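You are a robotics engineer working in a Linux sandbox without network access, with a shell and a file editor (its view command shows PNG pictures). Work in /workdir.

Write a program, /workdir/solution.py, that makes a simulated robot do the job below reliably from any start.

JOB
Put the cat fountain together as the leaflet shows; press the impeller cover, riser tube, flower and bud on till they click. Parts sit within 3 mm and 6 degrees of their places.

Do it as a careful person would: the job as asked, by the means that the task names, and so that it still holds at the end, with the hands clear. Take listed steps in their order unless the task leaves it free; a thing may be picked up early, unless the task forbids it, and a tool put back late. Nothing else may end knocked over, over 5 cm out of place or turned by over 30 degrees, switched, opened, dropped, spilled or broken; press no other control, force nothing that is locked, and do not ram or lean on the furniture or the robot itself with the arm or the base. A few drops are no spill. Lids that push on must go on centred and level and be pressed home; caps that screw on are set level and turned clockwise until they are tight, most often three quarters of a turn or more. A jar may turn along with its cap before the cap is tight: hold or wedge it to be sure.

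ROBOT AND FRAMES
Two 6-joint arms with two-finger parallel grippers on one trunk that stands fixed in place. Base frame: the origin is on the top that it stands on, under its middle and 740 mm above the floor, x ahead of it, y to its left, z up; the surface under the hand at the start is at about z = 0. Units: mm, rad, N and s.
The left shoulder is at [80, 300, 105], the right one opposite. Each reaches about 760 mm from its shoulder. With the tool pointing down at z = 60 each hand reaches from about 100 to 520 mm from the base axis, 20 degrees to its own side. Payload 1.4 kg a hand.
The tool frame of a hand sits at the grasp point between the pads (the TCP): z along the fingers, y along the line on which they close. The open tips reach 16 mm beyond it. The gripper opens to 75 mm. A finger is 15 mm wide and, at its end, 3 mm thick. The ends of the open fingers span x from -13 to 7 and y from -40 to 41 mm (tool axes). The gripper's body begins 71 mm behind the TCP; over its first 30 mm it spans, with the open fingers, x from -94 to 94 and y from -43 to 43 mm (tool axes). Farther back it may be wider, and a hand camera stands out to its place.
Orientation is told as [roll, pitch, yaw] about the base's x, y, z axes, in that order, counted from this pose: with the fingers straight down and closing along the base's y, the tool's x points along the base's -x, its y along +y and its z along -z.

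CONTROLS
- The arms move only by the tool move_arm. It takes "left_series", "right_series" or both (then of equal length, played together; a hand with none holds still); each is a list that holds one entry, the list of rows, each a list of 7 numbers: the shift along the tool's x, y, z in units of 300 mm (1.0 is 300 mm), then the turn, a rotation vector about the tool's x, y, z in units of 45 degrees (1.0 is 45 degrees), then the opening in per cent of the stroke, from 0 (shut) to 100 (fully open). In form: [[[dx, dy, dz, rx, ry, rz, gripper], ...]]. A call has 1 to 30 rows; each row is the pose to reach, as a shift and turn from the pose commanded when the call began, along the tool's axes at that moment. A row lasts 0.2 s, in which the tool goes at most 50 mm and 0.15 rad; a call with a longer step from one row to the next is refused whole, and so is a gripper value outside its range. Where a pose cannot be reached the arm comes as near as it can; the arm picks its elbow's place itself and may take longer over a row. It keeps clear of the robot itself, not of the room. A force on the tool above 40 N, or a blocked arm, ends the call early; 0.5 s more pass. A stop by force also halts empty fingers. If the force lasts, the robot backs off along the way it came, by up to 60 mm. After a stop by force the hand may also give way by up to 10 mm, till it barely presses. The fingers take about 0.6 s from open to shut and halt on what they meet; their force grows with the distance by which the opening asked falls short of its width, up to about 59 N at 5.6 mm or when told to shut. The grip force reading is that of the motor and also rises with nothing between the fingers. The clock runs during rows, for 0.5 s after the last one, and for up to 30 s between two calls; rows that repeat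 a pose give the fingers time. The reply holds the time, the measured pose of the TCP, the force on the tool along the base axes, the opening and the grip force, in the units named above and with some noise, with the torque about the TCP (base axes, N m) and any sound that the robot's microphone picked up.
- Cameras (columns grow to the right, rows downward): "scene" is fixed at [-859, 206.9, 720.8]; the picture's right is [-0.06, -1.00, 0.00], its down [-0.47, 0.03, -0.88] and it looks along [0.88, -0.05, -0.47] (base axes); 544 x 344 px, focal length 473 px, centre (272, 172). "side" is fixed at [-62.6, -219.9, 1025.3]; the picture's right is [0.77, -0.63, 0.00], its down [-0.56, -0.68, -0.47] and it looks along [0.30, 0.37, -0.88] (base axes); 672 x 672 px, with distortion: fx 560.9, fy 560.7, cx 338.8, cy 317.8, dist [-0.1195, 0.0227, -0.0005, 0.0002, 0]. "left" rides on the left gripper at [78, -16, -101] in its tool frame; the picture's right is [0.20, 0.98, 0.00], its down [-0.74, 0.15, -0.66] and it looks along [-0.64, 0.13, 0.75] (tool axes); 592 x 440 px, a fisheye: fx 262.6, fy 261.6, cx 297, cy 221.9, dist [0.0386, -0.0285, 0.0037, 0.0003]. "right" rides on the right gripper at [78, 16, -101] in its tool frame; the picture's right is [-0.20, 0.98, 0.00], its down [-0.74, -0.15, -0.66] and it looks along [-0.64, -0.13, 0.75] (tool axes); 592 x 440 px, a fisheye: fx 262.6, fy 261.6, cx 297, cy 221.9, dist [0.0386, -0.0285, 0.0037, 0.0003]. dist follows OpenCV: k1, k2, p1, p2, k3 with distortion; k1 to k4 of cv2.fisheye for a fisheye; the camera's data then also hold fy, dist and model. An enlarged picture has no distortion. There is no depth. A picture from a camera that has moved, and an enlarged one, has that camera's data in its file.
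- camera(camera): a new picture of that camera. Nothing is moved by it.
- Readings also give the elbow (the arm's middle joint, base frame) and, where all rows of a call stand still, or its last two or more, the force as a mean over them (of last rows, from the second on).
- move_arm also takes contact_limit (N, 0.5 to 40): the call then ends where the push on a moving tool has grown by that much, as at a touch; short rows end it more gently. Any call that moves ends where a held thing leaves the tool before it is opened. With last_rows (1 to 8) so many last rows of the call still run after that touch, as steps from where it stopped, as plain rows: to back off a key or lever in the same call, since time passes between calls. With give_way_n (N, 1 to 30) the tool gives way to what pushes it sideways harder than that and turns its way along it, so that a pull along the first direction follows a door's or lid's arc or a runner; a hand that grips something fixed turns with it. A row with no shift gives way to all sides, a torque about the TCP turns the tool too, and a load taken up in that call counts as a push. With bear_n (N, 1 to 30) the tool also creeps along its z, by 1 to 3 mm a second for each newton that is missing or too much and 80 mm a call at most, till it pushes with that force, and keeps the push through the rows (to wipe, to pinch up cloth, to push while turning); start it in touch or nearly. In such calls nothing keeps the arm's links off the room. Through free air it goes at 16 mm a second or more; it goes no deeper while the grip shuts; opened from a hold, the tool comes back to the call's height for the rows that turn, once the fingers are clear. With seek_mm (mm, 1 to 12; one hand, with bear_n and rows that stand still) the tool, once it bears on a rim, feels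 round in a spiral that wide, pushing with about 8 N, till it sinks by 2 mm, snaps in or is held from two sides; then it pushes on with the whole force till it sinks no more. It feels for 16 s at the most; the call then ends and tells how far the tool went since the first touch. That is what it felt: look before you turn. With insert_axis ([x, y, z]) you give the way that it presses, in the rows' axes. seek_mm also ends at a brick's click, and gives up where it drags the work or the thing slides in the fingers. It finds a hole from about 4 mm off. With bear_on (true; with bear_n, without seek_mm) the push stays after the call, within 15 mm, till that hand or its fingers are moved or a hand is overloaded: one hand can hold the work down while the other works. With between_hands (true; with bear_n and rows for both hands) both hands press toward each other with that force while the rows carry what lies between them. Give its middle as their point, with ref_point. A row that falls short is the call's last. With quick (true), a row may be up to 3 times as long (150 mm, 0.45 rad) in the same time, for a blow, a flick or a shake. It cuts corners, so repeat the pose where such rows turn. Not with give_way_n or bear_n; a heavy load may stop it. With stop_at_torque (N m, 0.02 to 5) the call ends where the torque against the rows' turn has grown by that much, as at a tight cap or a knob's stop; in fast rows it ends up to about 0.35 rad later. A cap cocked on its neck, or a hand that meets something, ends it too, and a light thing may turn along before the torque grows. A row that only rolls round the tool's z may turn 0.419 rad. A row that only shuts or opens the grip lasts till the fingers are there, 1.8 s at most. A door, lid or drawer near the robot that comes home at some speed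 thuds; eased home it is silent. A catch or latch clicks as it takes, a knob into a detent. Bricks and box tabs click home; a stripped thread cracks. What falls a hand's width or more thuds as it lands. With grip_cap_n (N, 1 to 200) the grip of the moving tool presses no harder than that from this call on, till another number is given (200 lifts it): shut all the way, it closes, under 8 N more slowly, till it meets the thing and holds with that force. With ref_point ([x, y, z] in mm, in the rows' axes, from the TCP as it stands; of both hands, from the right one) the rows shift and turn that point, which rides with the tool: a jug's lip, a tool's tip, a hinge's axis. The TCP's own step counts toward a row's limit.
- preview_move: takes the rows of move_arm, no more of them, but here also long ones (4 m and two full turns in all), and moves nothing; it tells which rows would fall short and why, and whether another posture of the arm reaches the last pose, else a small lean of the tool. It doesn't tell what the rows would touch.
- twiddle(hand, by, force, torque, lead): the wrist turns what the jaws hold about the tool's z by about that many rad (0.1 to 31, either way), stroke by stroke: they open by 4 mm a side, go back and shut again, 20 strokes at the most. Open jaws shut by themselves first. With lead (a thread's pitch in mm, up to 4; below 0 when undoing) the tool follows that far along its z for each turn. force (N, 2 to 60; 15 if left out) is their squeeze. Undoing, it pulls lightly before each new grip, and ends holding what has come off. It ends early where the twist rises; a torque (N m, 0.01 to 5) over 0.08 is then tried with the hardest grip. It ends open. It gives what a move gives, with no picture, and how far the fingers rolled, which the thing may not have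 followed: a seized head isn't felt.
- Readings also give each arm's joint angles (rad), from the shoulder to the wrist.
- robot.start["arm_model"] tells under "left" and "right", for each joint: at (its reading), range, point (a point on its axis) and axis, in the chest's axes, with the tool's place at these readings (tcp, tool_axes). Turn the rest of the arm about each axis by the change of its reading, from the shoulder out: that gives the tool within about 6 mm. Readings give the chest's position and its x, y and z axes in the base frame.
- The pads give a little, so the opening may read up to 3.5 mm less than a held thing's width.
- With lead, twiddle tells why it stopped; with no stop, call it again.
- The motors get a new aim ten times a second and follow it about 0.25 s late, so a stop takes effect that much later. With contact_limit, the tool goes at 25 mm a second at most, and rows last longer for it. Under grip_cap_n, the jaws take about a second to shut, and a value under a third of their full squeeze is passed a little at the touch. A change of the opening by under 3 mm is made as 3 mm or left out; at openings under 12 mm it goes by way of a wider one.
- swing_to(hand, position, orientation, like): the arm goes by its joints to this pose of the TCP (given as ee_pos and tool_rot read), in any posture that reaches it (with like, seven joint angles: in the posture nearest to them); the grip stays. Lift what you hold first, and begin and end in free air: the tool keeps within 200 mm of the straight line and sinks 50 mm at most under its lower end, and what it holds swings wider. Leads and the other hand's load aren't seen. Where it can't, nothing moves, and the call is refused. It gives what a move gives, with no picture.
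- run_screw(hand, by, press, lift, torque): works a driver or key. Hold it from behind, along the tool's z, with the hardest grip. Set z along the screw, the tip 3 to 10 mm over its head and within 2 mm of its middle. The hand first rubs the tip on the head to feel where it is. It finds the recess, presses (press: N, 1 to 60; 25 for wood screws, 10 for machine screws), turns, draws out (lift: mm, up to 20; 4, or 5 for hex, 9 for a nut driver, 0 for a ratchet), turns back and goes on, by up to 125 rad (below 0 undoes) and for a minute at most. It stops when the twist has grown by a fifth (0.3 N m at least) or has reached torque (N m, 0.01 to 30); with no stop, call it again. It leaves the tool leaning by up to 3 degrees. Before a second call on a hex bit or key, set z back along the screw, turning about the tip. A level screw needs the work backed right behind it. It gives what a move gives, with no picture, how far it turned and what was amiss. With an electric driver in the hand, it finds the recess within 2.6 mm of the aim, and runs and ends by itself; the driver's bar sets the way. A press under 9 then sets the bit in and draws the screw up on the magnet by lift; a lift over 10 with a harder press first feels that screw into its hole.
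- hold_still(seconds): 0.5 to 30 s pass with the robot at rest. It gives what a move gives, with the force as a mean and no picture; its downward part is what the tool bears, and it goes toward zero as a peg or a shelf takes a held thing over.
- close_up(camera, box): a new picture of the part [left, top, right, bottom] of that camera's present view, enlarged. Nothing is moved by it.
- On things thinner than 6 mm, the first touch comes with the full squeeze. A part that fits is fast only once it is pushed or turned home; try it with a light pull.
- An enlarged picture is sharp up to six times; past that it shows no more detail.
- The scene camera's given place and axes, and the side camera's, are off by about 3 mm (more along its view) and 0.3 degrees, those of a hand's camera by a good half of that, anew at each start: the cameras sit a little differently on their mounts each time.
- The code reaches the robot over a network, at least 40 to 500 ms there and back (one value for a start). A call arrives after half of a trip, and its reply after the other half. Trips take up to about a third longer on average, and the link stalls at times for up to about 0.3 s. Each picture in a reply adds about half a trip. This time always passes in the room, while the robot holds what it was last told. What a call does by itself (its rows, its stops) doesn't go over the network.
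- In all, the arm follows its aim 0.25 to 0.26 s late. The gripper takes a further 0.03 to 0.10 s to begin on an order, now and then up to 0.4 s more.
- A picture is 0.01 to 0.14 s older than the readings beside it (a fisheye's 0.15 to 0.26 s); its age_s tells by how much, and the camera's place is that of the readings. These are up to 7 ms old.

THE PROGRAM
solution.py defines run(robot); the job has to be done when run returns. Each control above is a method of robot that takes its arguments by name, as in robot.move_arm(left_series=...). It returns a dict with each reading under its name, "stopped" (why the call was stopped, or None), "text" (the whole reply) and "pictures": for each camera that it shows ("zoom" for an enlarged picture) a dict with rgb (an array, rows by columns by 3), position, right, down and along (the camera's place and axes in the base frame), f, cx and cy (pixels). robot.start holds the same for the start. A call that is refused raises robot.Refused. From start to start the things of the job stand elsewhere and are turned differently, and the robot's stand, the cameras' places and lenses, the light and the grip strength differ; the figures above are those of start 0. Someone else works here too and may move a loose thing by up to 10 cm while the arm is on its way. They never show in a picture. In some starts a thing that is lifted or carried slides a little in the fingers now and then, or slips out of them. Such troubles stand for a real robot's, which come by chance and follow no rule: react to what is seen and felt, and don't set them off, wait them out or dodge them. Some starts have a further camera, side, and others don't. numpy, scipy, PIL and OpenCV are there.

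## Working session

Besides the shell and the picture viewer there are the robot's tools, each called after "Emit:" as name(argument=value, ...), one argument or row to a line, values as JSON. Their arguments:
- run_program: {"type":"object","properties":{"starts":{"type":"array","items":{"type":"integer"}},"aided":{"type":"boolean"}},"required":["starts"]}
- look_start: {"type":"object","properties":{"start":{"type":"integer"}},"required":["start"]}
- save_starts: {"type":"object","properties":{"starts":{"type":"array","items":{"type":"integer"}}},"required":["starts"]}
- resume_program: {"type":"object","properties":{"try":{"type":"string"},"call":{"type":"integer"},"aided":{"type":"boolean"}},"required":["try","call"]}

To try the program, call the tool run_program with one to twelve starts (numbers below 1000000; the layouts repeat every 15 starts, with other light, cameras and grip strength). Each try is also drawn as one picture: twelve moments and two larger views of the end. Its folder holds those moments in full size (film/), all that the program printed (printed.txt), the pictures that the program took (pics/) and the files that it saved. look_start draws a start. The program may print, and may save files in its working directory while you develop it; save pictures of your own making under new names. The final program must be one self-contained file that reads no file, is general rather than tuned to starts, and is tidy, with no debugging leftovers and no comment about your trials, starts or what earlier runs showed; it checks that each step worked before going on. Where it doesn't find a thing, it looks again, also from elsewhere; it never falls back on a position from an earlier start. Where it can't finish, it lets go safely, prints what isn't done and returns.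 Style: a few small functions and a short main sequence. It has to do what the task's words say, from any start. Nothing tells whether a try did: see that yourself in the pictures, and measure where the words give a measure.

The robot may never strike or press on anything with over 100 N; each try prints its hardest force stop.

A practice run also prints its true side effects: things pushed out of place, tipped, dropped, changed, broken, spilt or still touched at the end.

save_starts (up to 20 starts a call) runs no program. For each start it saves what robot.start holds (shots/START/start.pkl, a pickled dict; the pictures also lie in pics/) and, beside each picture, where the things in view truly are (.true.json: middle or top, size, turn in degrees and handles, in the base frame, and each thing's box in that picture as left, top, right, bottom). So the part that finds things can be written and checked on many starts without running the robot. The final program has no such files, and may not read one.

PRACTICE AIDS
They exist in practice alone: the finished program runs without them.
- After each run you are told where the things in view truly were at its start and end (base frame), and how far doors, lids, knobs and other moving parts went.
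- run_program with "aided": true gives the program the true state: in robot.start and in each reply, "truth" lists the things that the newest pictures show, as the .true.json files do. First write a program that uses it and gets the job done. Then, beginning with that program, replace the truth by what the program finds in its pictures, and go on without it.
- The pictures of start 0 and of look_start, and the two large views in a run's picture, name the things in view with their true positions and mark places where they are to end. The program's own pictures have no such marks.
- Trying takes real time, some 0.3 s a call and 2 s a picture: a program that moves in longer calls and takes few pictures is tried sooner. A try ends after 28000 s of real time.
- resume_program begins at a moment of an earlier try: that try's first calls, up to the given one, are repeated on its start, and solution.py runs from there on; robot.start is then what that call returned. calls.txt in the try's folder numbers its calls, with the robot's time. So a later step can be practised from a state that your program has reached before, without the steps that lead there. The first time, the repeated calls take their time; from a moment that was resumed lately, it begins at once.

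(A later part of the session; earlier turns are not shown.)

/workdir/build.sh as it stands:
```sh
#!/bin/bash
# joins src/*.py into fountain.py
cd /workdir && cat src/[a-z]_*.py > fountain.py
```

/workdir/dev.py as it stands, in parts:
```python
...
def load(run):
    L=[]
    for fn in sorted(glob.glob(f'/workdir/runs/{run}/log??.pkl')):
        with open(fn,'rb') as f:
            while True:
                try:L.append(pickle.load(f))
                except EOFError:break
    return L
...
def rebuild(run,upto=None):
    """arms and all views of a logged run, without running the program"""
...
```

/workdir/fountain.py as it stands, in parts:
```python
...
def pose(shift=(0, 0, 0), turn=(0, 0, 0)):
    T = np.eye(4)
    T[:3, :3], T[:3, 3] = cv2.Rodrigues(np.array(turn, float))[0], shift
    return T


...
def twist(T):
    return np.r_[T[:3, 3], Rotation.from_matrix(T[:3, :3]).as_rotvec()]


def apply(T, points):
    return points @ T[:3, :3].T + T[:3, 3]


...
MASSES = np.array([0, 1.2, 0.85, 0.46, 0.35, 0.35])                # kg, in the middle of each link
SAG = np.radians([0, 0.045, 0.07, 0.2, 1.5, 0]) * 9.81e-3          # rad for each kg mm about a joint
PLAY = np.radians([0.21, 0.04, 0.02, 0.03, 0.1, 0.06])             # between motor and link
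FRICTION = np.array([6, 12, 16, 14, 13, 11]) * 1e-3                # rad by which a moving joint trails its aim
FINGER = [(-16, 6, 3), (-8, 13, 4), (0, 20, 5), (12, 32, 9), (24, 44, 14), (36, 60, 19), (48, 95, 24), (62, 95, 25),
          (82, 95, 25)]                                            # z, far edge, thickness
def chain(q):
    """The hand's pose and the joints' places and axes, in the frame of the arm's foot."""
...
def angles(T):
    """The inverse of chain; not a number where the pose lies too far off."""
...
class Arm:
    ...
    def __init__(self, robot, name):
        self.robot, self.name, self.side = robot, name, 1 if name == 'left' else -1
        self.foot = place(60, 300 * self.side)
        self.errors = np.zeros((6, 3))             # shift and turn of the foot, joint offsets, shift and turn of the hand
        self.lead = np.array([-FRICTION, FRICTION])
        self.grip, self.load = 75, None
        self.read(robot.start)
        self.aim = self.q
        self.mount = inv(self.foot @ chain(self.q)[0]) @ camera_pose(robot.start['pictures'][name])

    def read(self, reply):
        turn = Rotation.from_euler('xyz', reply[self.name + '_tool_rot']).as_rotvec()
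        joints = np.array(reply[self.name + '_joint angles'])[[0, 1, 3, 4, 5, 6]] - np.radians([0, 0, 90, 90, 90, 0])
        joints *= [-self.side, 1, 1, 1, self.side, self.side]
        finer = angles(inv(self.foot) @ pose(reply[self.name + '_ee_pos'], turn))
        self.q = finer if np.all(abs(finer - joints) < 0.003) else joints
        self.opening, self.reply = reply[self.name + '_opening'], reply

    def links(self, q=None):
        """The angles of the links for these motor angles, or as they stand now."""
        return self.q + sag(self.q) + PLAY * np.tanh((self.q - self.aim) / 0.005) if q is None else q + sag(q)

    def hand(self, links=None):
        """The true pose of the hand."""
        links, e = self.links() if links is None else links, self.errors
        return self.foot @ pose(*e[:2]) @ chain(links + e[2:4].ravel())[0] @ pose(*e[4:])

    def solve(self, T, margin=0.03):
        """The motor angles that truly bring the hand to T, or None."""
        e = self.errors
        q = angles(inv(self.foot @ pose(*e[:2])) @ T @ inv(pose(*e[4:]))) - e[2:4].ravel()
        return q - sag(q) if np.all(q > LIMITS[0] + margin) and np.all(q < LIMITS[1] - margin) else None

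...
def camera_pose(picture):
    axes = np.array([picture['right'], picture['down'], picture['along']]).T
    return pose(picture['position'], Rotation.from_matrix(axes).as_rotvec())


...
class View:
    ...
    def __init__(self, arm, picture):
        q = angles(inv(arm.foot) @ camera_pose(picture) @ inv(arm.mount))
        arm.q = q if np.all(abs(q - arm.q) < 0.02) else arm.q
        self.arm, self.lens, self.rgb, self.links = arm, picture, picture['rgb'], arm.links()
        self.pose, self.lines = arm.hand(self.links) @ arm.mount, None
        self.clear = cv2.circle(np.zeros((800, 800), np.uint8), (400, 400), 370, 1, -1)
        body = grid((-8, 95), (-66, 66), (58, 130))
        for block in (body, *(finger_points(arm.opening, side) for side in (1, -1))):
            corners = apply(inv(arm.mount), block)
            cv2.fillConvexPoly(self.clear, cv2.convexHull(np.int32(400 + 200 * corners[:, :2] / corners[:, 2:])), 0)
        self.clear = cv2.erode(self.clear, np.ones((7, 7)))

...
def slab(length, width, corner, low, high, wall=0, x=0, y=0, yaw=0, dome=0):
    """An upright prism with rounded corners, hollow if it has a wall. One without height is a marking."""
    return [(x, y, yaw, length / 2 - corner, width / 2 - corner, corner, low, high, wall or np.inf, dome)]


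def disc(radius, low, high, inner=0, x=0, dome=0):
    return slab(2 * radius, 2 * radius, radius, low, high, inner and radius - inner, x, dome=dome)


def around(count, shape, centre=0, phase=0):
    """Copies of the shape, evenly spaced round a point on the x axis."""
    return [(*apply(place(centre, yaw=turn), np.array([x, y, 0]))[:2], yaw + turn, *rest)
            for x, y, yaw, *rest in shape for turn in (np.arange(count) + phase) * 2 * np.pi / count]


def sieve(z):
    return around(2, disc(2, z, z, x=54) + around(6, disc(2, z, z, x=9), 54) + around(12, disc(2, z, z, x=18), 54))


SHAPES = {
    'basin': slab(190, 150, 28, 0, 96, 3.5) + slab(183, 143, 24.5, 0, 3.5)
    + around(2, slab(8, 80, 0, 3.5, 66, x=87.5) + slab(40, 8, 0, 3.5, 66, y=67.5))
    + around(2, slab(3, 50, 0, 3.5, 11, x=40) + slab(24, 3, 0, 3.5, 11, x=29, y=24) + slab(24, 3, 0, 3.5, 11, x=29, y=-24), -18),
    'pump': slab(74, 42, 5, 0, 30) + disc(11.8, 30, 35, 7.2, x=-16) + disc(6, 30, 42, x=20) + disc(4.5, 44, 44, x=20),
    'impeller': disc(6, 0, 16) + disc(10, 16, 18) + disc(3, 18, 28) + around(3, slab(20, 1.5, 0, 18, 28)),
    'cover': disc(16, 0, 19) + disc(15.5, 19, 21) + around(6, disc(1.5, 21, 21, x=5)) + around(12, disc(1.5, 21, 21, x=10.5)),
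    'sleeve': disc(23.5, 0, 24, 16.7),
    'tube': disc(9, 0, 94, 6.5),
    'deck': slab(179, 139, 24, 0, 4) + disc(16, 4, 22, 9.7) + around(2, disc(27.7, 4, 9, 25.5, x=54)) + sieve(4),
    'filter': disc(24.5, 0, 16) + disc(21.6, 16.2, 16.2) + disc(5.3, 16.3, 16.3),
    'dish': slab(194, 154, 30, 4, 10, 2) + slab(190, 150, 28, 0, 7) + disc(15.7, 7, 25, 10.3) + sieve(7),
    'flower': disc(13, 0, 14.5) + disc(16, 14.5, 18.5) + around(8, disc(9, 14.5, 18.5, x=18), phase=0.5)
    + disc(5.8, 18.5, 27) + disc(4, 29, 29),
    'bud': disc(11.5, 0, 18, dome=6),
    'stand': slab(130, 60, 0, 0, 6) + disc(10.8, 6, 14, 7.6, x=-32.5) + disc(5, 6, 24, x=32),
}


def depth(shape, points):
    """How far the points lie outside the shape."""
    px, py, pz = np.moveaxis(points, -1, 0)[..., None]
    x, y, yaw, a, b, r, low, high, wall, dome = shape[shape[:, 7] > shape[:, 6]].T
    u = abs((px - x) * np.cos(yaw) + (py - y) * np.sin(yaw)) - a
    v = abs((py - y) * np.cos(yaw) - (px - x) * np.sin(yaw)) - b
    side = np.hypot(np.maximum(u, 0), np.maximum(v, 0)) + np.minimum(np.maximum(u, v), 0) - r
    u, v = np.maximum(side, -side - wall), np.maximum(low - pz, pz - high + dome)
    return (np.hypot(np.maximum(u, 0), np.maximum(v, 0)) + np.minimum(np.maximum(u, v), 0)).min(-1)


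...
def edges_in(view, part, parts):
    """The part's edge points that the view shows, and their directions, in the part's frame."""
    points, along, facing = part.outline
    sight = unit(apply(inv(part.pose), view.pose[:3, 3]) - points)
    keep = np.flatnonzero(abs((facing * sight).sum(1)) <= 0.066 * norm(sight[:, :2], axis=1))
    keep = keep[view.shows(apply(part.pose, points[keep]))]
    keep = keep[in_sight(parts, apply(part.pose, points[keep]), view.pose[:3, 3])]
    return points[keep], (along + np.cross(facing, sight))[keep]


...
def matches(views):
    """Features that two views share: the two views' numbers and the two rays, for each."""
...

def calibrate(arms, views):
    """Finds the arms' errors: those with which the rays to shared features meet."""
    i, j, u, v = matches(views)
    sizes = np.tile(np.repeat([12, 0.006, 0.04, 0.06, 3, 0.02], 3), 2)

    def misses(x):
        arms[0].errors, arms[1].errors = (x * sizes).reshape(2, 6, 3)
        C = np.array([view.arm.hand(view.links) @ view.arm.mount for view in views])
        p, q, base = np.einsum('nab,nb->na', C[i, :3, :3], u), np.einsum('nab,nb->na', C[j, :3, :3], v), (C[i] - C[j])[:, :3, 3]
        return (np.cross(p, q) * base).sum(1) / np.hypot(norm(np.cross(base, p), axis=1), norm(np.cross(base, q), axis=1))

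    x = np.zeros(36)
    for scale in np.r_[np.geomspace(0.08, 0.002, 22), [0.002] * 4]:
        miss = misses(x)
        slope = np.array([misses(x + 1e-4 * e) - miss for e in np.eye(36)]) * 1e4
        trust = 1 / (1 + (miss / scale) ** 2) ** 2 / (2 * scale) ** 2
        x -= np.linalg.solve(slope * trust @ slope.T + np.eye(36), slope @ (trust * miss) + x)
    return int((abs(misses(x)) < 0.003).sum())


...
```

View /workdir/v/b.png

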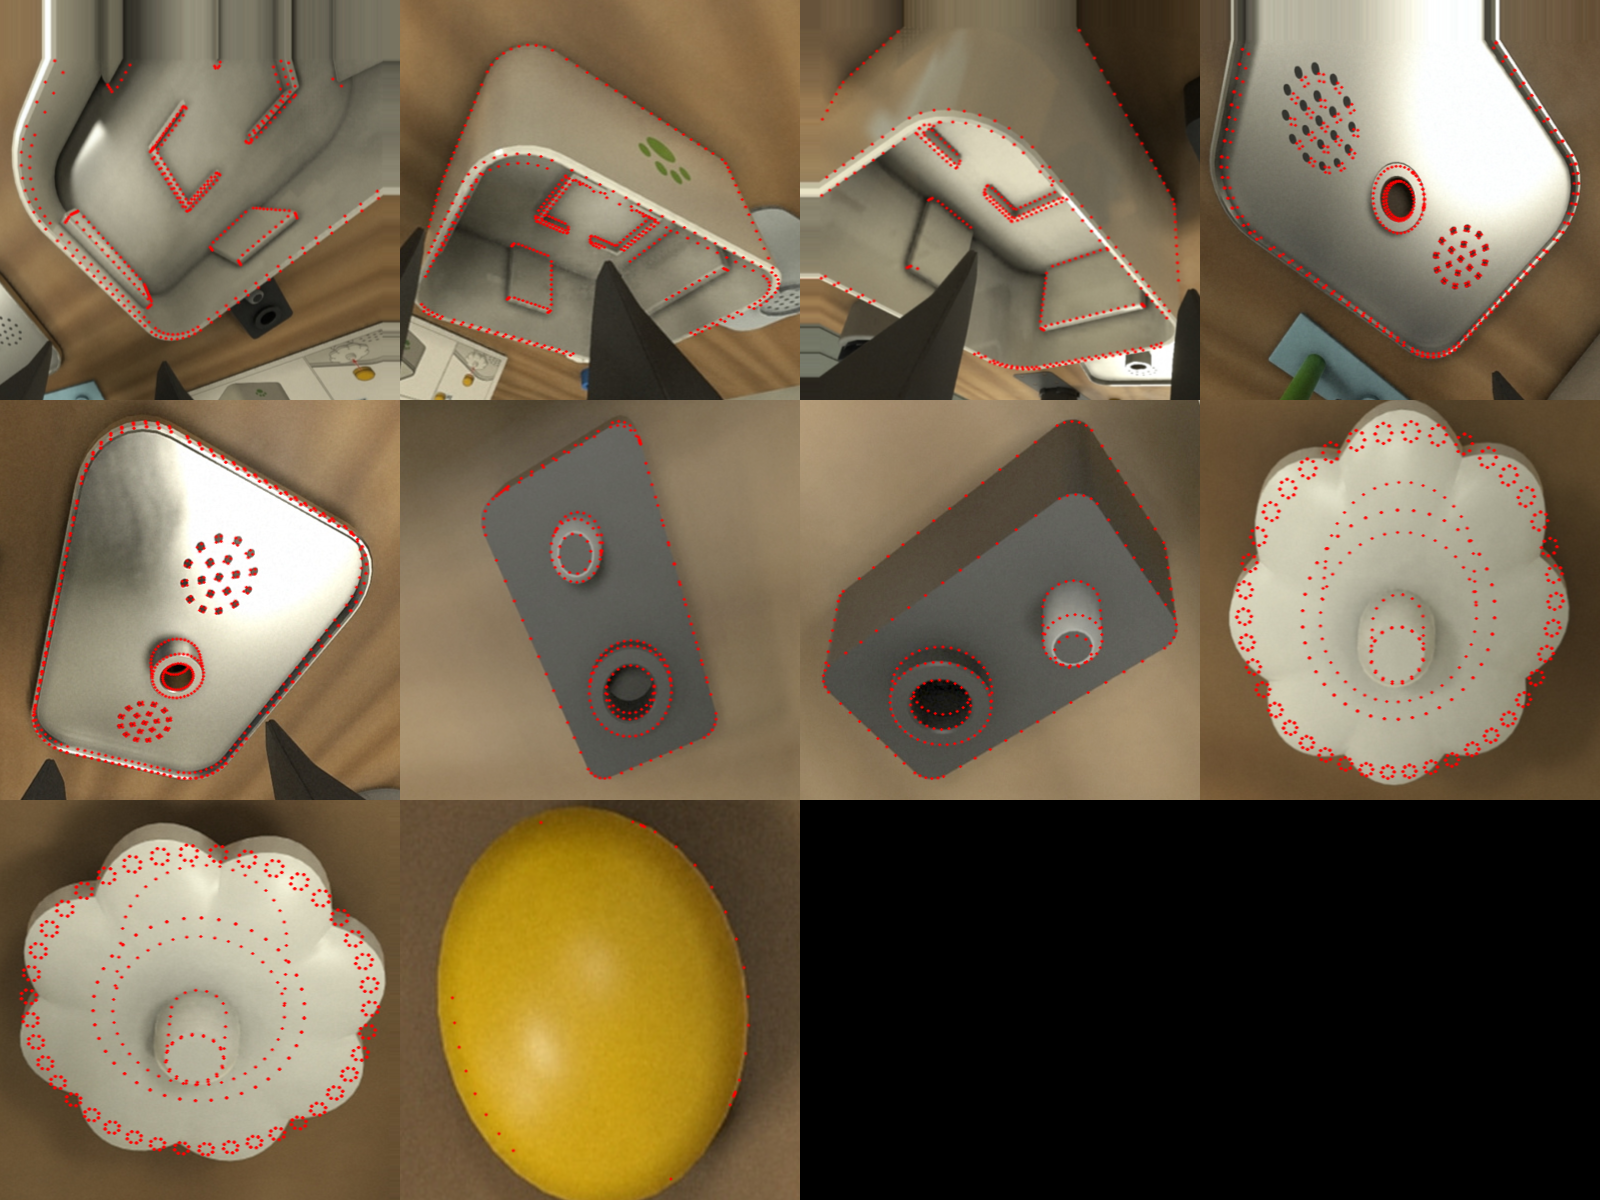

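```bash
cd /workdir && export OMP_NUM_THREADS=1 && python3 - <<'E'
import re
def sub(f,*pairs):
    s=open(f).read()
    for a,b in zip(pairs[::2],pairs[1::2]):
        assert a in s,a;s=s.replace(a,b)
    open(f,'w').write(s)
open('ed.py','w').write('''def sub(f,*pairs):
    s=open(f).read()
    for a,b in zip(pairs[::2],pairs[1::2]):
        assert a in s,a;s=s.replace(a,b)
    open(f,'w').write(s)
def block(f,start,end,new):
    s=open(f).read();i=s.index(start);j=s.index(end,i+1) if end else len(s);open(f,'w').write(s[:i]+new+s[j:])
''')
from ed import *
sub('src/b_arm.py',"        self.errors = np.zeros((6, 3))             # shift and turn of the foot, joint offsets, shift and turn of the hand\n","",
"""        self.aim = self.q
        self.mount = inv(self.foot @ chain(self.q)[0]) @ camera_pose(robot.start['pictures'][name])
""","""        self.aim = self.first = self.q
        self.told_mount = inv(self.foot @ chain(self.q)[0]) @ camera_pose(robot.start['pictures'][name])
        self.correct(np.zeros(len(ERRORS)))

    def correct(self, sizes):
        \"\"\"Takes on these errors, each given in units of its usual spread.\"\"\"
        e = (ERRORS[:, 0] + ERRORS[:, 1] * sizes).reshape(6, 3)
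        self.offsets, self.mount = np.radians(e[2:4].ravel()), self.told_mount @ pose(e[4], np.radians(e[5]))
        self.base = self.foot @ pose(turn=np.radians(e[1]))
        self.base[:3, 3] += e[0] + (self.foot @ chain(self.first)[0] - self.hand(self.links(self.first)))[:3, 3]
""","""        links, e = self.links() if links is None else links, self.errors
        return self.foot @ pose(*e[:2]) @ chain(links + e[2:4].ravel())[0] @ pose(*e[4:])
""","""        return self.base @ chain((self.links() if links is None else links) + self.offsets)[0]
""","""        e = self.errors
        q = angles(inv(self.foot @ pose(*e[:2])) @ T @ inv(pose(*e[4:]))) - e[2:4].ravel()
""","""        q = angles(inv(self.base) @ T) - self.offsets
""","camera_pose(picture) @ inv(arm.mount))","camera_pose(picture) @ inv(arm.told_mount))",
"FINGER = [","""ERRORS = np.array([(0, 0.7), (0, 0.7), (0.5, 0.9), (-0.1, 0.2), (-0.9, 0.3), (0, 0.1),   # mean and spread (mm, degrees) of:
                   (0, 0.4), (0.3, 0.4), (-0.5, 0.4), (0.5, 2.5), (0, 1.5), (0, 2.5),    # first place of the TCP, lean of the
                   *[(0, 1.8)] * 3, *[(0, 0.17)] * 3])                                   # foot, joints, mount of the camera
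FINGER = [""","[0, 0.045, 0.07, 0.2, 1.5, 0]","[0, 0.05, 0.07, 0.3, 1.35, 0]")
sub('src/d_see.py',"    sizes = np.tile(np.repeat([12, 0.006, 0.04, 0.06, 3, 0.02], 3), 2)\n","","""        arms[0].errors, arms[1].errors = (x * sizes).reshape(2, 6, 3)
        C = np.array([view.arm.hand(view.links) @ view.arm.mount for view in views])
""","""        for arm, sizes in zip(arms, x.reshape(2, -1)):
            arm.correct(sizes)
        for view in views:
            view.pose = view.arm.hand(view.links) @ view.arm.mount
        C = np.array([view.pose for view in views])
""","<= 0.066 * norm(sight[:, :2], axis=1))","<= np.where(facing[:, 2] > 0, 0.04, 0.066 * norm(sight[:, :2], axis=1)))",
"    i, j, u, v = matches(views)\n","    i, j, u, v = matches(views)\n    crowd = 1 + np.bincount(i * len(views) + j)[i * len(views) + j] / CROWD\n","/ (2 * scale) ** 2","/ (TRUST * scale) ** 2 / crowd","def calibrate(","CROWD, TRUST = 15, 1\n\n\ndef calibrate(")
block('src/c_parts.py',"SHAPES = {","def depth",'''SHAPES = {
    'basin': slab(190, 150, 30, 0, 96, 4) + slab(182, 142, 26, 0, 8)
    + around(2, slab(7, 88, 0, 8, 66, x=87.5) + slab(38.5, 7, 0, 8, 66, y=67.5))
    + around(2, slab(3, 50, 0, 8, 16, x=39.5) + slab(29, 3, 0, 8, 16, x=26.5, y=23.5) + slab(29, 3, 0, 8, 16, x=26.5, y=-23.5), -21),
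    'pump': slab(74, 42, 6, 0, 30) + disc(11.7, 30, 35, 7, x=-15) + disc(6, 30, 41.5, x=21) + disc(4, 44.5, 44.5, x=21),
    'impeller': disc(6, 0, 16.5) + disc(10, 16.5, 18.5) + disc(3, 18.5, 27.5) + around(3, slab(20, 1.6, 0, 18.5, 27.5)),
    'cover': disc(16, 0, 19) + disc(15.5, 19, 21) + around(6, disc(1.4, 21, 21, x=5)) + around(12, disc(1.4, 21, 21, x=10.5)),
    'sleeve': disc(23.5, 0.5, 23.5, 16.7),
    'tube': disc(9, 0, 94, 6.3),
    'deck': slab(179, 139, 24, 0, 4) + disc(16, 4, 22, 9.6) + around(2, disc(27.7, 4, 9, 25.5, x=54)) + sieve(4.2),
    'filter': disc(24.4, 0, 15.5) + disc(21, 16.2, 16.2) + disc(5.2, 16.3, 16.3),
    'dish': slab(194, 154, 32, 6, 16, 2) + slab(190, 150, 30, 6, 9.3) + disc(16, 9.3, 25, 9.6) + sieve(9.4),
    'flower': disc(13, 0, 15) + disc(16, 15, 19) + around(8, disc(9.5, 15, 19, x=17.5), phase=0.5)
    + disc(6, 19, 27) + disc(4.4, 29, 29),
    'bud': disc(11.5, 0, 18, dome=8.5),
    'stand': slab(130, 60, 0, 0, 5.5) + disc(10, 5.5, 12.5, 7.2, x=-32) + disc(5, 5.5, 24, x=32),
}


''')
sub('src/c_parts.py',"disc(2, z, z","disc(1.8, z, z")
E
./build.sh; cat > t3.py <<'E'
import fountain as F
from fountain import *
import dev,glob,os,time,pickle
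O=pickle.load(open('poses.pkl','rb'));res={};real=F.matches
for run,(D,E) in O.items():
    R,A,V=dev.rebuild(run);M=real(V);F.matches=lambda v:M
    for F.CROWD,F.TRUST in((1e9,2),(15,1),(15,2),(5,.7),(5,1.5)):
        calibrate(A,V);e=[];r=[]
        for v,d in zip(V,D):
            if d[4]<600:continue
            X=np.linalg.solve(d[3]+np.eye(6)*1e-6,np.eye(6));c=d[2];p=c[:3,3]+c[:3,2]*300;e.append(apply(v.pose@inv(c),p)-p);r.append(twist(v.pose@inv(c))[3:]*57.3)
        res.setdefault((F.CROWD,F.TRUST),[]).append((np.median(norm(e,axis=1)),np.median(r,0)[1],np.median(norm(r-np.median(r,0),axis=1))))
for k,v in res.items():print(k,np.mean(v,0),np.array(v)[:,0].round(1),np.array(v)[:,1].round(1))
E
python3 t3.py
```

```text
(1000000000.0, 2) [ 2.38 -0.07  0.29] [1.8 1.9 1.2 1.5 1.6 1.9 1.8 6.4 2.3 1.8 2.8 1.8 4.1] [ 0.   0.3 -0.1  0.4 -0.3 -0.1 -0.4  0.2 -0.3 -0.2  0.  -0.7  0.2]
(15, 1) [ 2.22 -0.09  0.26] [1.5 2.1 1.1 1.4 2.1 2.  1.7 6.2 1.8 1.6 2.2 1.9 3.1] [ 0.   0.3 -0.1  0.3 -0.4  0.  -0.5  0.1 -0.4 -0.2  0.  -0.7  0.2]
(15, 2) [ 2.25 -0.07  0.29] [2.6 2.3 1.  1.2 2.5 2.2 1.6 6.1 1.9 1.6 2.2 1.7 2.4] [-0.   0.3 -0.1  0.3 -0.3  0.  -0.4 -0.  -0.3 -0.1  0.1 -0.6  0.3]
(5, 0.7) [ 2.21 -0.08  0.26] [1.6 2.2 1.1 1.4 2.3 2.1 1.7 6.1 1.7 1.7 2.1 1.8 2.8] [ 0.1  0.3 -0.1  0.4 -0.4  0.1 -0.4  0.1 -0.4 -0.2  0.  -0.7  0.2]
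(5, 1.5) [ 2.28 -0.07  0.29] [3.  2.6 1.  1.2 2.6 2.3 1.5 5.9 1.8 1.8 2.1 1.6 2.1] [-0.   0.3 -0.1  0.3 -0.3  0.  -0.4 -0.1 -0.3 -0.1  0.1 -0.6  0.3]
```

```bash
cd /workdir && ls && cat build.sh ed.py && cat src/a_base.py src/b_arm.py
```

```text
__pycache__
build.sh
c42.pkl
cal.pkl
ct.py
dev.py
dims.py
ed.py
fountain.py
kin.py
lay.py
m.py
old
pics
poses.pkl
runs
shots
solution.py
src
start0
svopt.py
t.py
t1.py
t2.py
t3.py
t4.py
t5.py
t6.py
t7.py
t8.py
v
#!/bin/bash
# joins src/*.py into fountain.py
cd /workdir && cat src/[a-z]_*.py > fountain.py
def sub(f,*pairs):
    s=open(f).read()
    for a,b in zip(pairs[::2],pairs[1::2]):
        assert a in s,a;s=s.replace(a,b)
    open(f,'w').write(s)
def block(f,start,end,new):
    s=open(f).read();i=s.index(start);j=s.index(end,i+1) if end else len(s);open(f,'w').write(s[:i]+new+s[j:])
"""Puts the cat fountain together, guided by the two hand cameras.

Poses are 4 x 4 matrices in mm. A part's frame lies in the middle of its underside. A hand's frame lies at its TCP,
with z up along the wrist, y along the closing line and the camera on the side of -x.
"""
import itertools

import cv2
import numpy as np
from numpy.linalg import inv, norm
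from scipy.spatial.transform import Rotation


class Trouble(Exception):
    """A step did not work."""


# ---------------------------------------------------------------- geometry

UP = np.array([0, 0, 1.0])


def pose(shift=(0, 0, 0), turn=(0, 0, 0)):
    T = np.eye(4)
    T[:3, :3], T[:3, 3] = cv2.Rodrigues(np.array(turn, float))[0], shift
    return T


def place(x=0, y=0, z=0, yaw=0):
    return pose((x, y, z), (0, 0, yaw))


def twist(T):
    return np.r_[T[:3, 3], Rotation.from_matrix(T[:3, :3]).as_rotvec()]


def apply(T, points):
    return points @ T[:3, :3].T + T[:3, 3]


def unit(v):
    return v / (norm(v, axis=-1, keepdims=True) + 1e-12)


def yaw_of(T):
    return np.arctan2(T[1, 0] - T[0, 1], T[0, 0] + T[1, 1])


def lean_of(T):
    return np.degrees(np.arccos(np.clip(T[2, 2], -1, 1)))


def grid(*axes):
    return np.stack(np.meshgrid(*axes, indexing='ij'), -1).reshape(-1, len(axes)).astype(float)


# ---------------------------------------------------------------- the arms

AXES = np.eye(3)[[2, 1, 1, 1, 0, 2]]
LINKS = np.array([[20, 0, 105], [0, 0, 264], [245, 0, 60], [0, 0, -74], [0, 0, 0], [-44, 0, -166.25]])
LIMITS = np.array([[-2.58, -1.536, -1.536, -3.107, -1.536, -2.06], [2.58, 2.06, 1.483, -0.035, 1.536, 2.06]])
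MASSES = np.array([0, 1.2, 0.85, 0.46, 0.35, 0.35])                # kg, in the middle of each link
SAG = np.radians([0, 0.05, 0.07, 0.3, 1.35, 0]) * 9.81e-3          # rad for each kg mm about a joint
PLAY = np.radians([0.21, 0.04, 0.02, 0.03, 0.1, 0.06])             # between motor and link
FRICTION = np.array([6, 12, 16, 14, 13, 11]) * 1e-3                # rad by which a moving joint trails its aim
ERRORS = np.array([(0, 0.7), (0, 0.7), (0.5, 0.9), (-0.1, 0.2), (-0.9, 0.3), (0, 0.1),   # mean and spread (mm, degrees) of:
                   (0, 0.4), (0.3, 0.4), (-0.5, 0.4), (0.5, 2.5), (0, 1.5), (0, 2.5),    # first place of the TCP, lean of the
                   *[(0, 1.8)] * 3, *[(0, 0.17)] * 3])                                   # foot, joints, mount of the camera
FINGER = [(-16, 6, 3), (-8, 13, 4), (0, 20, 5), (12, 32, 9), (24, 44, 14), (36, 60, 19), (48, 95, 24), (62, 95, 25),
          (82, 95, 25)]                                            # z, far edge, thickness


def chain(q):
    """The hand's pose and the joints' places and axes, in the frame of the arm's foot."""
    T, points, axes = np.eye(4), [np.zeros(3)], []
    for axis, link, angle in zip(AXES, LINKS, q):
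        T = T @ pose(turn=axis * angle)
        T[:3, 3] = apply(T, link)
        points.append(T[:3, 3])
        axes.append(T[:3, :3] @ axis)
    return T, np.array(points), np.array(axes)


def angles(T):
    """The inverse of chain; not a number where the pose lies too far off."""
    wrist = apply(T, -LINKS[5])
    swing = np.arctan2(wrist[1], wrist[0])
    R = place(yaw=-swing) @ T
    pitch = np.arctan2(R[0, 2], R[2, 2])
    x, z = np.hypot(*wrist[:2]) - 20 + 74 * np.sin(pitch), wrist[2] - 105 + 74 * np.cos(pitch)
    cosine = (264 ** 2 + x * x + z * z - LINKS[2] @ LINKS[2]) / (528 * np.hypot(x, z))
    upper = np.arctan2(x, z) - (np.arccos(cosine) if cosine < 1 else np.nan)
    fore = np.arctan2(60, 245) - np.arctan2(z - 264 * np.cos(upper), x - 264 * np.sin(upper))
    return np.array([swing, upper, fore - upper, pitch - fore, -np.arcsin(R[1, 2]), np.arctan2(R[1, 0], R[1, 1])])


def sag(q):
    _, points, axes = chain(q)
    levers = np.cross((points[1:] + points[:-1]) / 2 - points[:-1, None], axes[:, None])[..., 2]
    return SAG * (np.triu(levers) @ MASSES)


def between(a, b):
    """Postures from a to b, so close that one row gets from each to the next."""
    for count in itertools.count(2):
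        poses = [chain(q)[0] for q in np.linspace(a, b, count)]
        steps = np.array([twist(inv(A) @ B) for A, B in zip(poses, poses[1:])])
        if norm(steps[:, :3], axis=1).max() < 46 and norm(steps[:, 3:], axis=1).max() < 0.14:
            return list(np.linspace(a, b, count)[1:])


def finger_points(opening, side):
    return np.array([(x, side * (opening / 2 + y), z) for z, edge, thick in FINGER
                     for x in np.linspace(-6, edge, 2 + edge // 12) for y in (0, thick)])


class Arm:
    """One arm: what it reads, what it was last told, and how far its readings are from the truth."""

    def __init__(self, robot, name):
        self.robot, self.name, self.side = robot, name, 1 if name == 'left' else -1
        self.foot = place(60, 300 * self.side)
        self.lead = np.array([-FRICTION, FRICTION])
        self.grip, self.load = 75, None
        self.read(robot.start)
        self.aim = self.first = self.q
        self.told_mount = inv(self.foot @ chain(self.q)[0]) @ camera_pose(robot.start['pictures'][name])
        self.correct(np.zeros(len(ERRORS)))

    def correct(self, sizes):
        """Takes on these errors, each given in units of its usual spread."""
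        e = (ERRORS[:, 0] + ERRORS[:, 1] * sizes).reshape(6, 3)
        self.offsets, self.mount = np.radians(e[2:4].ravel()), self.told_mount @ pose(e[4], np.radians(e[5]))
        self.base = self.foot @ pose(turn=np.radians(e[1]))
        self.base[:3, 3] += e[0] + (self.foot @ chain(self.first)[0] - self.hand(self.links(self.first)))[:3, 3]

    def read(self, reply):
        turn = Rotation.from_euler('xyz', reply[self.name + '_tool_rot']).as_rotvec()
        joints = np.array(reply[self.name + '_joint angles'])[[0, 1, 3, 4, 5, 6]] - np.radians([0, 0, 90, 90, 90, 0])
        joints *= [-self.side, 1, 1, 1, self.side, self.side]
        finer = angles(inv(self.foot) @ pose(reply[self.name + '_ee_pos'], turn))
        self.q = finer if np.all(abs(finer - joints) < 0.003) else joints
        self.opening, self.reply = reply[self.name + '_opening'], reply

    def links(self, q=None):
        """The angles of the links for these motor angles, or as they stand now."""
        return self.q + sag(self.q) + PLAY * np.tanh((self.q - self.aim) / 0.005) if q is None else q + sag(q)

    def hand(self, links=None):
        """The true pose of the hand."""
        return self.base @ chain((self.links() if links is None else links) + self.offsets)[0]

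    def solve(self, T, margin=0.03):
        """The motor angles that truly bring the hand to T, or None."""
        q = angles(inv(self.base) @ T) - self.offsets
        return q - sag(q) if np.all(q > LIMITS[0] + margin) and np.all(q < LIMITS[1] - margin) else None

    def swing(self, q):
        """A move by the joints, after which the arm's aim is known exactly."""
        T = self.foot @ chain(q)[0]
        self.read(self.robot.swing_to(hand=self.name, position=T[:3, 3].tolist(),
                                      orientation=Rotation.from_matrix(T[:3, :3]).as_euler('xyz').tolist()))
        self.aim = q

    def send(self, aims, **options):
        """Plays the aims as rows, with more rows between those that lie far apart. Returns the replies' text."""
        rows, text = [q for a, b in zip([self.aim, *aims], aims) for q in between(a, b)], ''
        for k in range(0, len(rows), 30):
            origin = inv(chain(self.aim)[0])
            scale = np.array([-300, 300, -300, -np.pi / 4, np.pi / 4, -np.pi / 4])
            series = [[*map(float, twist(origin @ chain(q)[0]) / scale), float(self.grip / 0.75)] for q in rows[k:k + 30]]
            self.read(self.robot.move_arm(**{self.name + '_series': [series]}, **options))
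            self.aim, text = rows[k:k + 30][-1], text + self.reply['text']
            if self.reply['stopped']:
                self.aim = self.q
                break
        return text

    def follow(self, path, free=True, **options):
        """Goes through these motor angles, with each joint's aim ahead by what its friction takes."""
        path = np.array([self.q, *path])
        steps = np.diff(path, axis=0)
        ways = np.clip(steps / 0.0007, -1, 1)
        leads = self.lead.mean(0) + ways * (self.lead[1] - self.lead[0]) / 2
        aims = path[1:] + leads
        text = self.send([path[0] + 0.8 * leads[0], *aims, *[aims[-1]] * (3 if abs(steps[-1]).max() > 0.04 else 1)], **options)
        if free and not self.reply['stopped']:
            moved = (self.q - path[max(len(path) - 4, 0)]) * ways[-1] > 0.0015
            for j in np.flatnonzero(abs(ways[-1]) == 1):
                k, short = int(ways[-1, j] > 0), path[-1, j] - self.q[j]
                self.lead[k, j] += np.clip(short, -0.006, 0.006) * (0.25 if moved[j] else 0.3)
        return text

    def line(self, goal, step=20):
        """Motor angles along the straight way from here to the goal."""
        start = self.hand()
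        way = twist(inv(start) @ goal)
        shares = np.linspace(0, 1, 2 + int(max(norm(way[:3]), 200 * norm(way[3:])) / step))[1:]
        path = [self.solve(start @ pose(*(way * s).reshape(2, 3)), 0) for s in shares]
        if path[-1] is None:
            raise Trouble('the %s arm does not reach' % self.name)
        return [q for q in path if q is not None]

    def settle(self, goal, within=0.8, step=20):
        """Goes straight to the goal and corrects till the hand is there."""
        for _ in range(7):
            self.follow(self.line(goal, step))
            miss = self.hand()[:3, 3] - goal[:3, 3]
            if self.reply['stopped'] or norm(miss * [1, 1, 0.6]) < within:
                break

    def look(self, point=None, radius=0):
        """A picture: the whole view, or a close-up of what lies within the radius of the point."""
        if point is None:
            return View(self, self.robot.camera(camera=self.name)['pictures'][self.name])
        lens = self.robot.start['pictures'][self.name]
        middle = apply(inv(self.hand() @ self.mount), point)
        spots = pixels(lens, middle + radius * unit(grid(*[(-1, 0, 1)] * 3)))
        size = np.array(lens['rgb'].shape[1::-1])
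        half = np.clip(np.ptp(spots, axis=0).max() / 2, 40, 170)
        centre = np.clip((spots.min(0) + spots.max(0)) / 2, half, size - half)
        box = [int(v) for v in (*(centre - half), *(centre + half))]
        return View(self, self.robot.close_up(camera=self.name, box=box)['pictures']['zoom'])


# ---------------------------------------------------------------- pictures

def camera_pose(picture):
    axes = np.array([picture['right'], picture['down'], picture['along']]).T
    return pose(picture['position'], Rotation.from_matrix(axes).as_rotvec())


def bend(lens, angle):
    return np.polyval([*lens['dist'][::-1], 1], angle ** 2)


def pixels(lens, points):
    """Where points of the camera's frame show in its picture."""
    if lens.get('model') == 'fisheye':
        angle = np.arctan2(norm(points[..., :2], axis=-1), points[..., 2])[..., None]
        flat = unit(points[..., :2]) * angle * bend(lens, np.minimum(angle, 1.6))
    else:
        flat = points[..., :2] / np.maximum(points[..., 2:], 1e-3)
    return flat * [lens['f'], lens.get('fy', lens['f'])] + [lens['cx'] - 0.5, lens['cy'] - 0.5]


def rays(lens, spots):
    """The inverse of pixels, for a fisheye."""
    flat = (spots + 0.5 - [lens['cx'], lens['cy']]) / [lens['f'], lens['fy']]
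    angle = radius = norm(flat, axis=1, keepdims=True)
    for _ in range(6):
        angle = radius / bend(lens, angle)
    return np.c_[unit(flat) * np.sin(angle), np.cos(angle)]


def sample(image, spots):
    """The image's values at these pixels."""
    flat = spots.reshape(-1, 2).astype(np.float32)
    rows = np.pad(flat, ((0, 1000 - len(flat) % 1000), (0, 0))).reshape(-1, 1000, 2)
    values = cv2.remap(image, rows, None, cv2.INTER_LINEAR, borderMode=cv2.BORDER_REPLICATE)
    return values.reshape(-1, *image.shape[2:])[:len(flat)].reshape(spots.shape[:-1] + image.shape[2:])


class View:
    """A hand camera's picture with the posture that it was taken in."""

    def __init__(self, arm, picture):
        q = angles(inv(arm.foot) @ camera_pose(picture) @ inv(arm.told_mount))
        arm.q = q if np.all(abs(q - arm.q) < 0.02) else arm.q
        self.arm, self.lens, self.rgb, self.links = arm, picture, picture['rgb'], arm.links()
        self.pose, self.lines = arm.hand(self.links) @ arm.mount, None
        self.clear = cv2.circle(np.zeros((800, 800), np.uint8), (400, 400), 370, 1, -1)
        body = grid((-8, 95), (-66, 66), (58, 130))
        for block in (body, *(finger_points(arm.opening, side) for side in (1, -1))):
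            corners = apply(inv(arm.mount), block)
            cv2.fillConvexPoly(self.clear, cv2.convexHull(np.int32(400 + 200 * corners[:, :2] / corners[:, 2:])), 0)
        self.clear = cv2.erode(self.clear, np.ones((7, 7)))

    def tones(self, blur):
        return cv2.GaussianBlur(np.sqrt(self.rgb.astype(np.float32) + 8), (0, 0), blur)

    def grain(self):
        """Thin lines where the picture has edges, holding the cosine and sine of twice their direction."""
        if self.lines is None:
            down, right = np.gradient(self.tones(1), axis=(0, 1))
            field = np.dstack([(down ** 2 - right ** 2).sum(2), -2 * (down * right).sum(2)])
            self.lines = field / (cv2.dilate(norm(field, axis=2), np.ones((5, 5))) + 0.015)[..., None]
        return self.lines

    def project(self, points):
        return pixels(self.lens, apply(inv(self.pose), points))

    def shows(self, points):
        """Which of the points lie in the picture and not behind the gripper."""
        local = apply(inv(self.pose), points)
        spots = pixels(self.lens, local)
        framed = np.all((spots > 3) & (spots < np.array(self.rgb.shape[1::-1]) - 4), axis=-1)
        return framed & (sample(self.clear, 400 + 200 * local[..., :2] / np.maximum(local[..., 2:], 1e-3)) > 0)
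```

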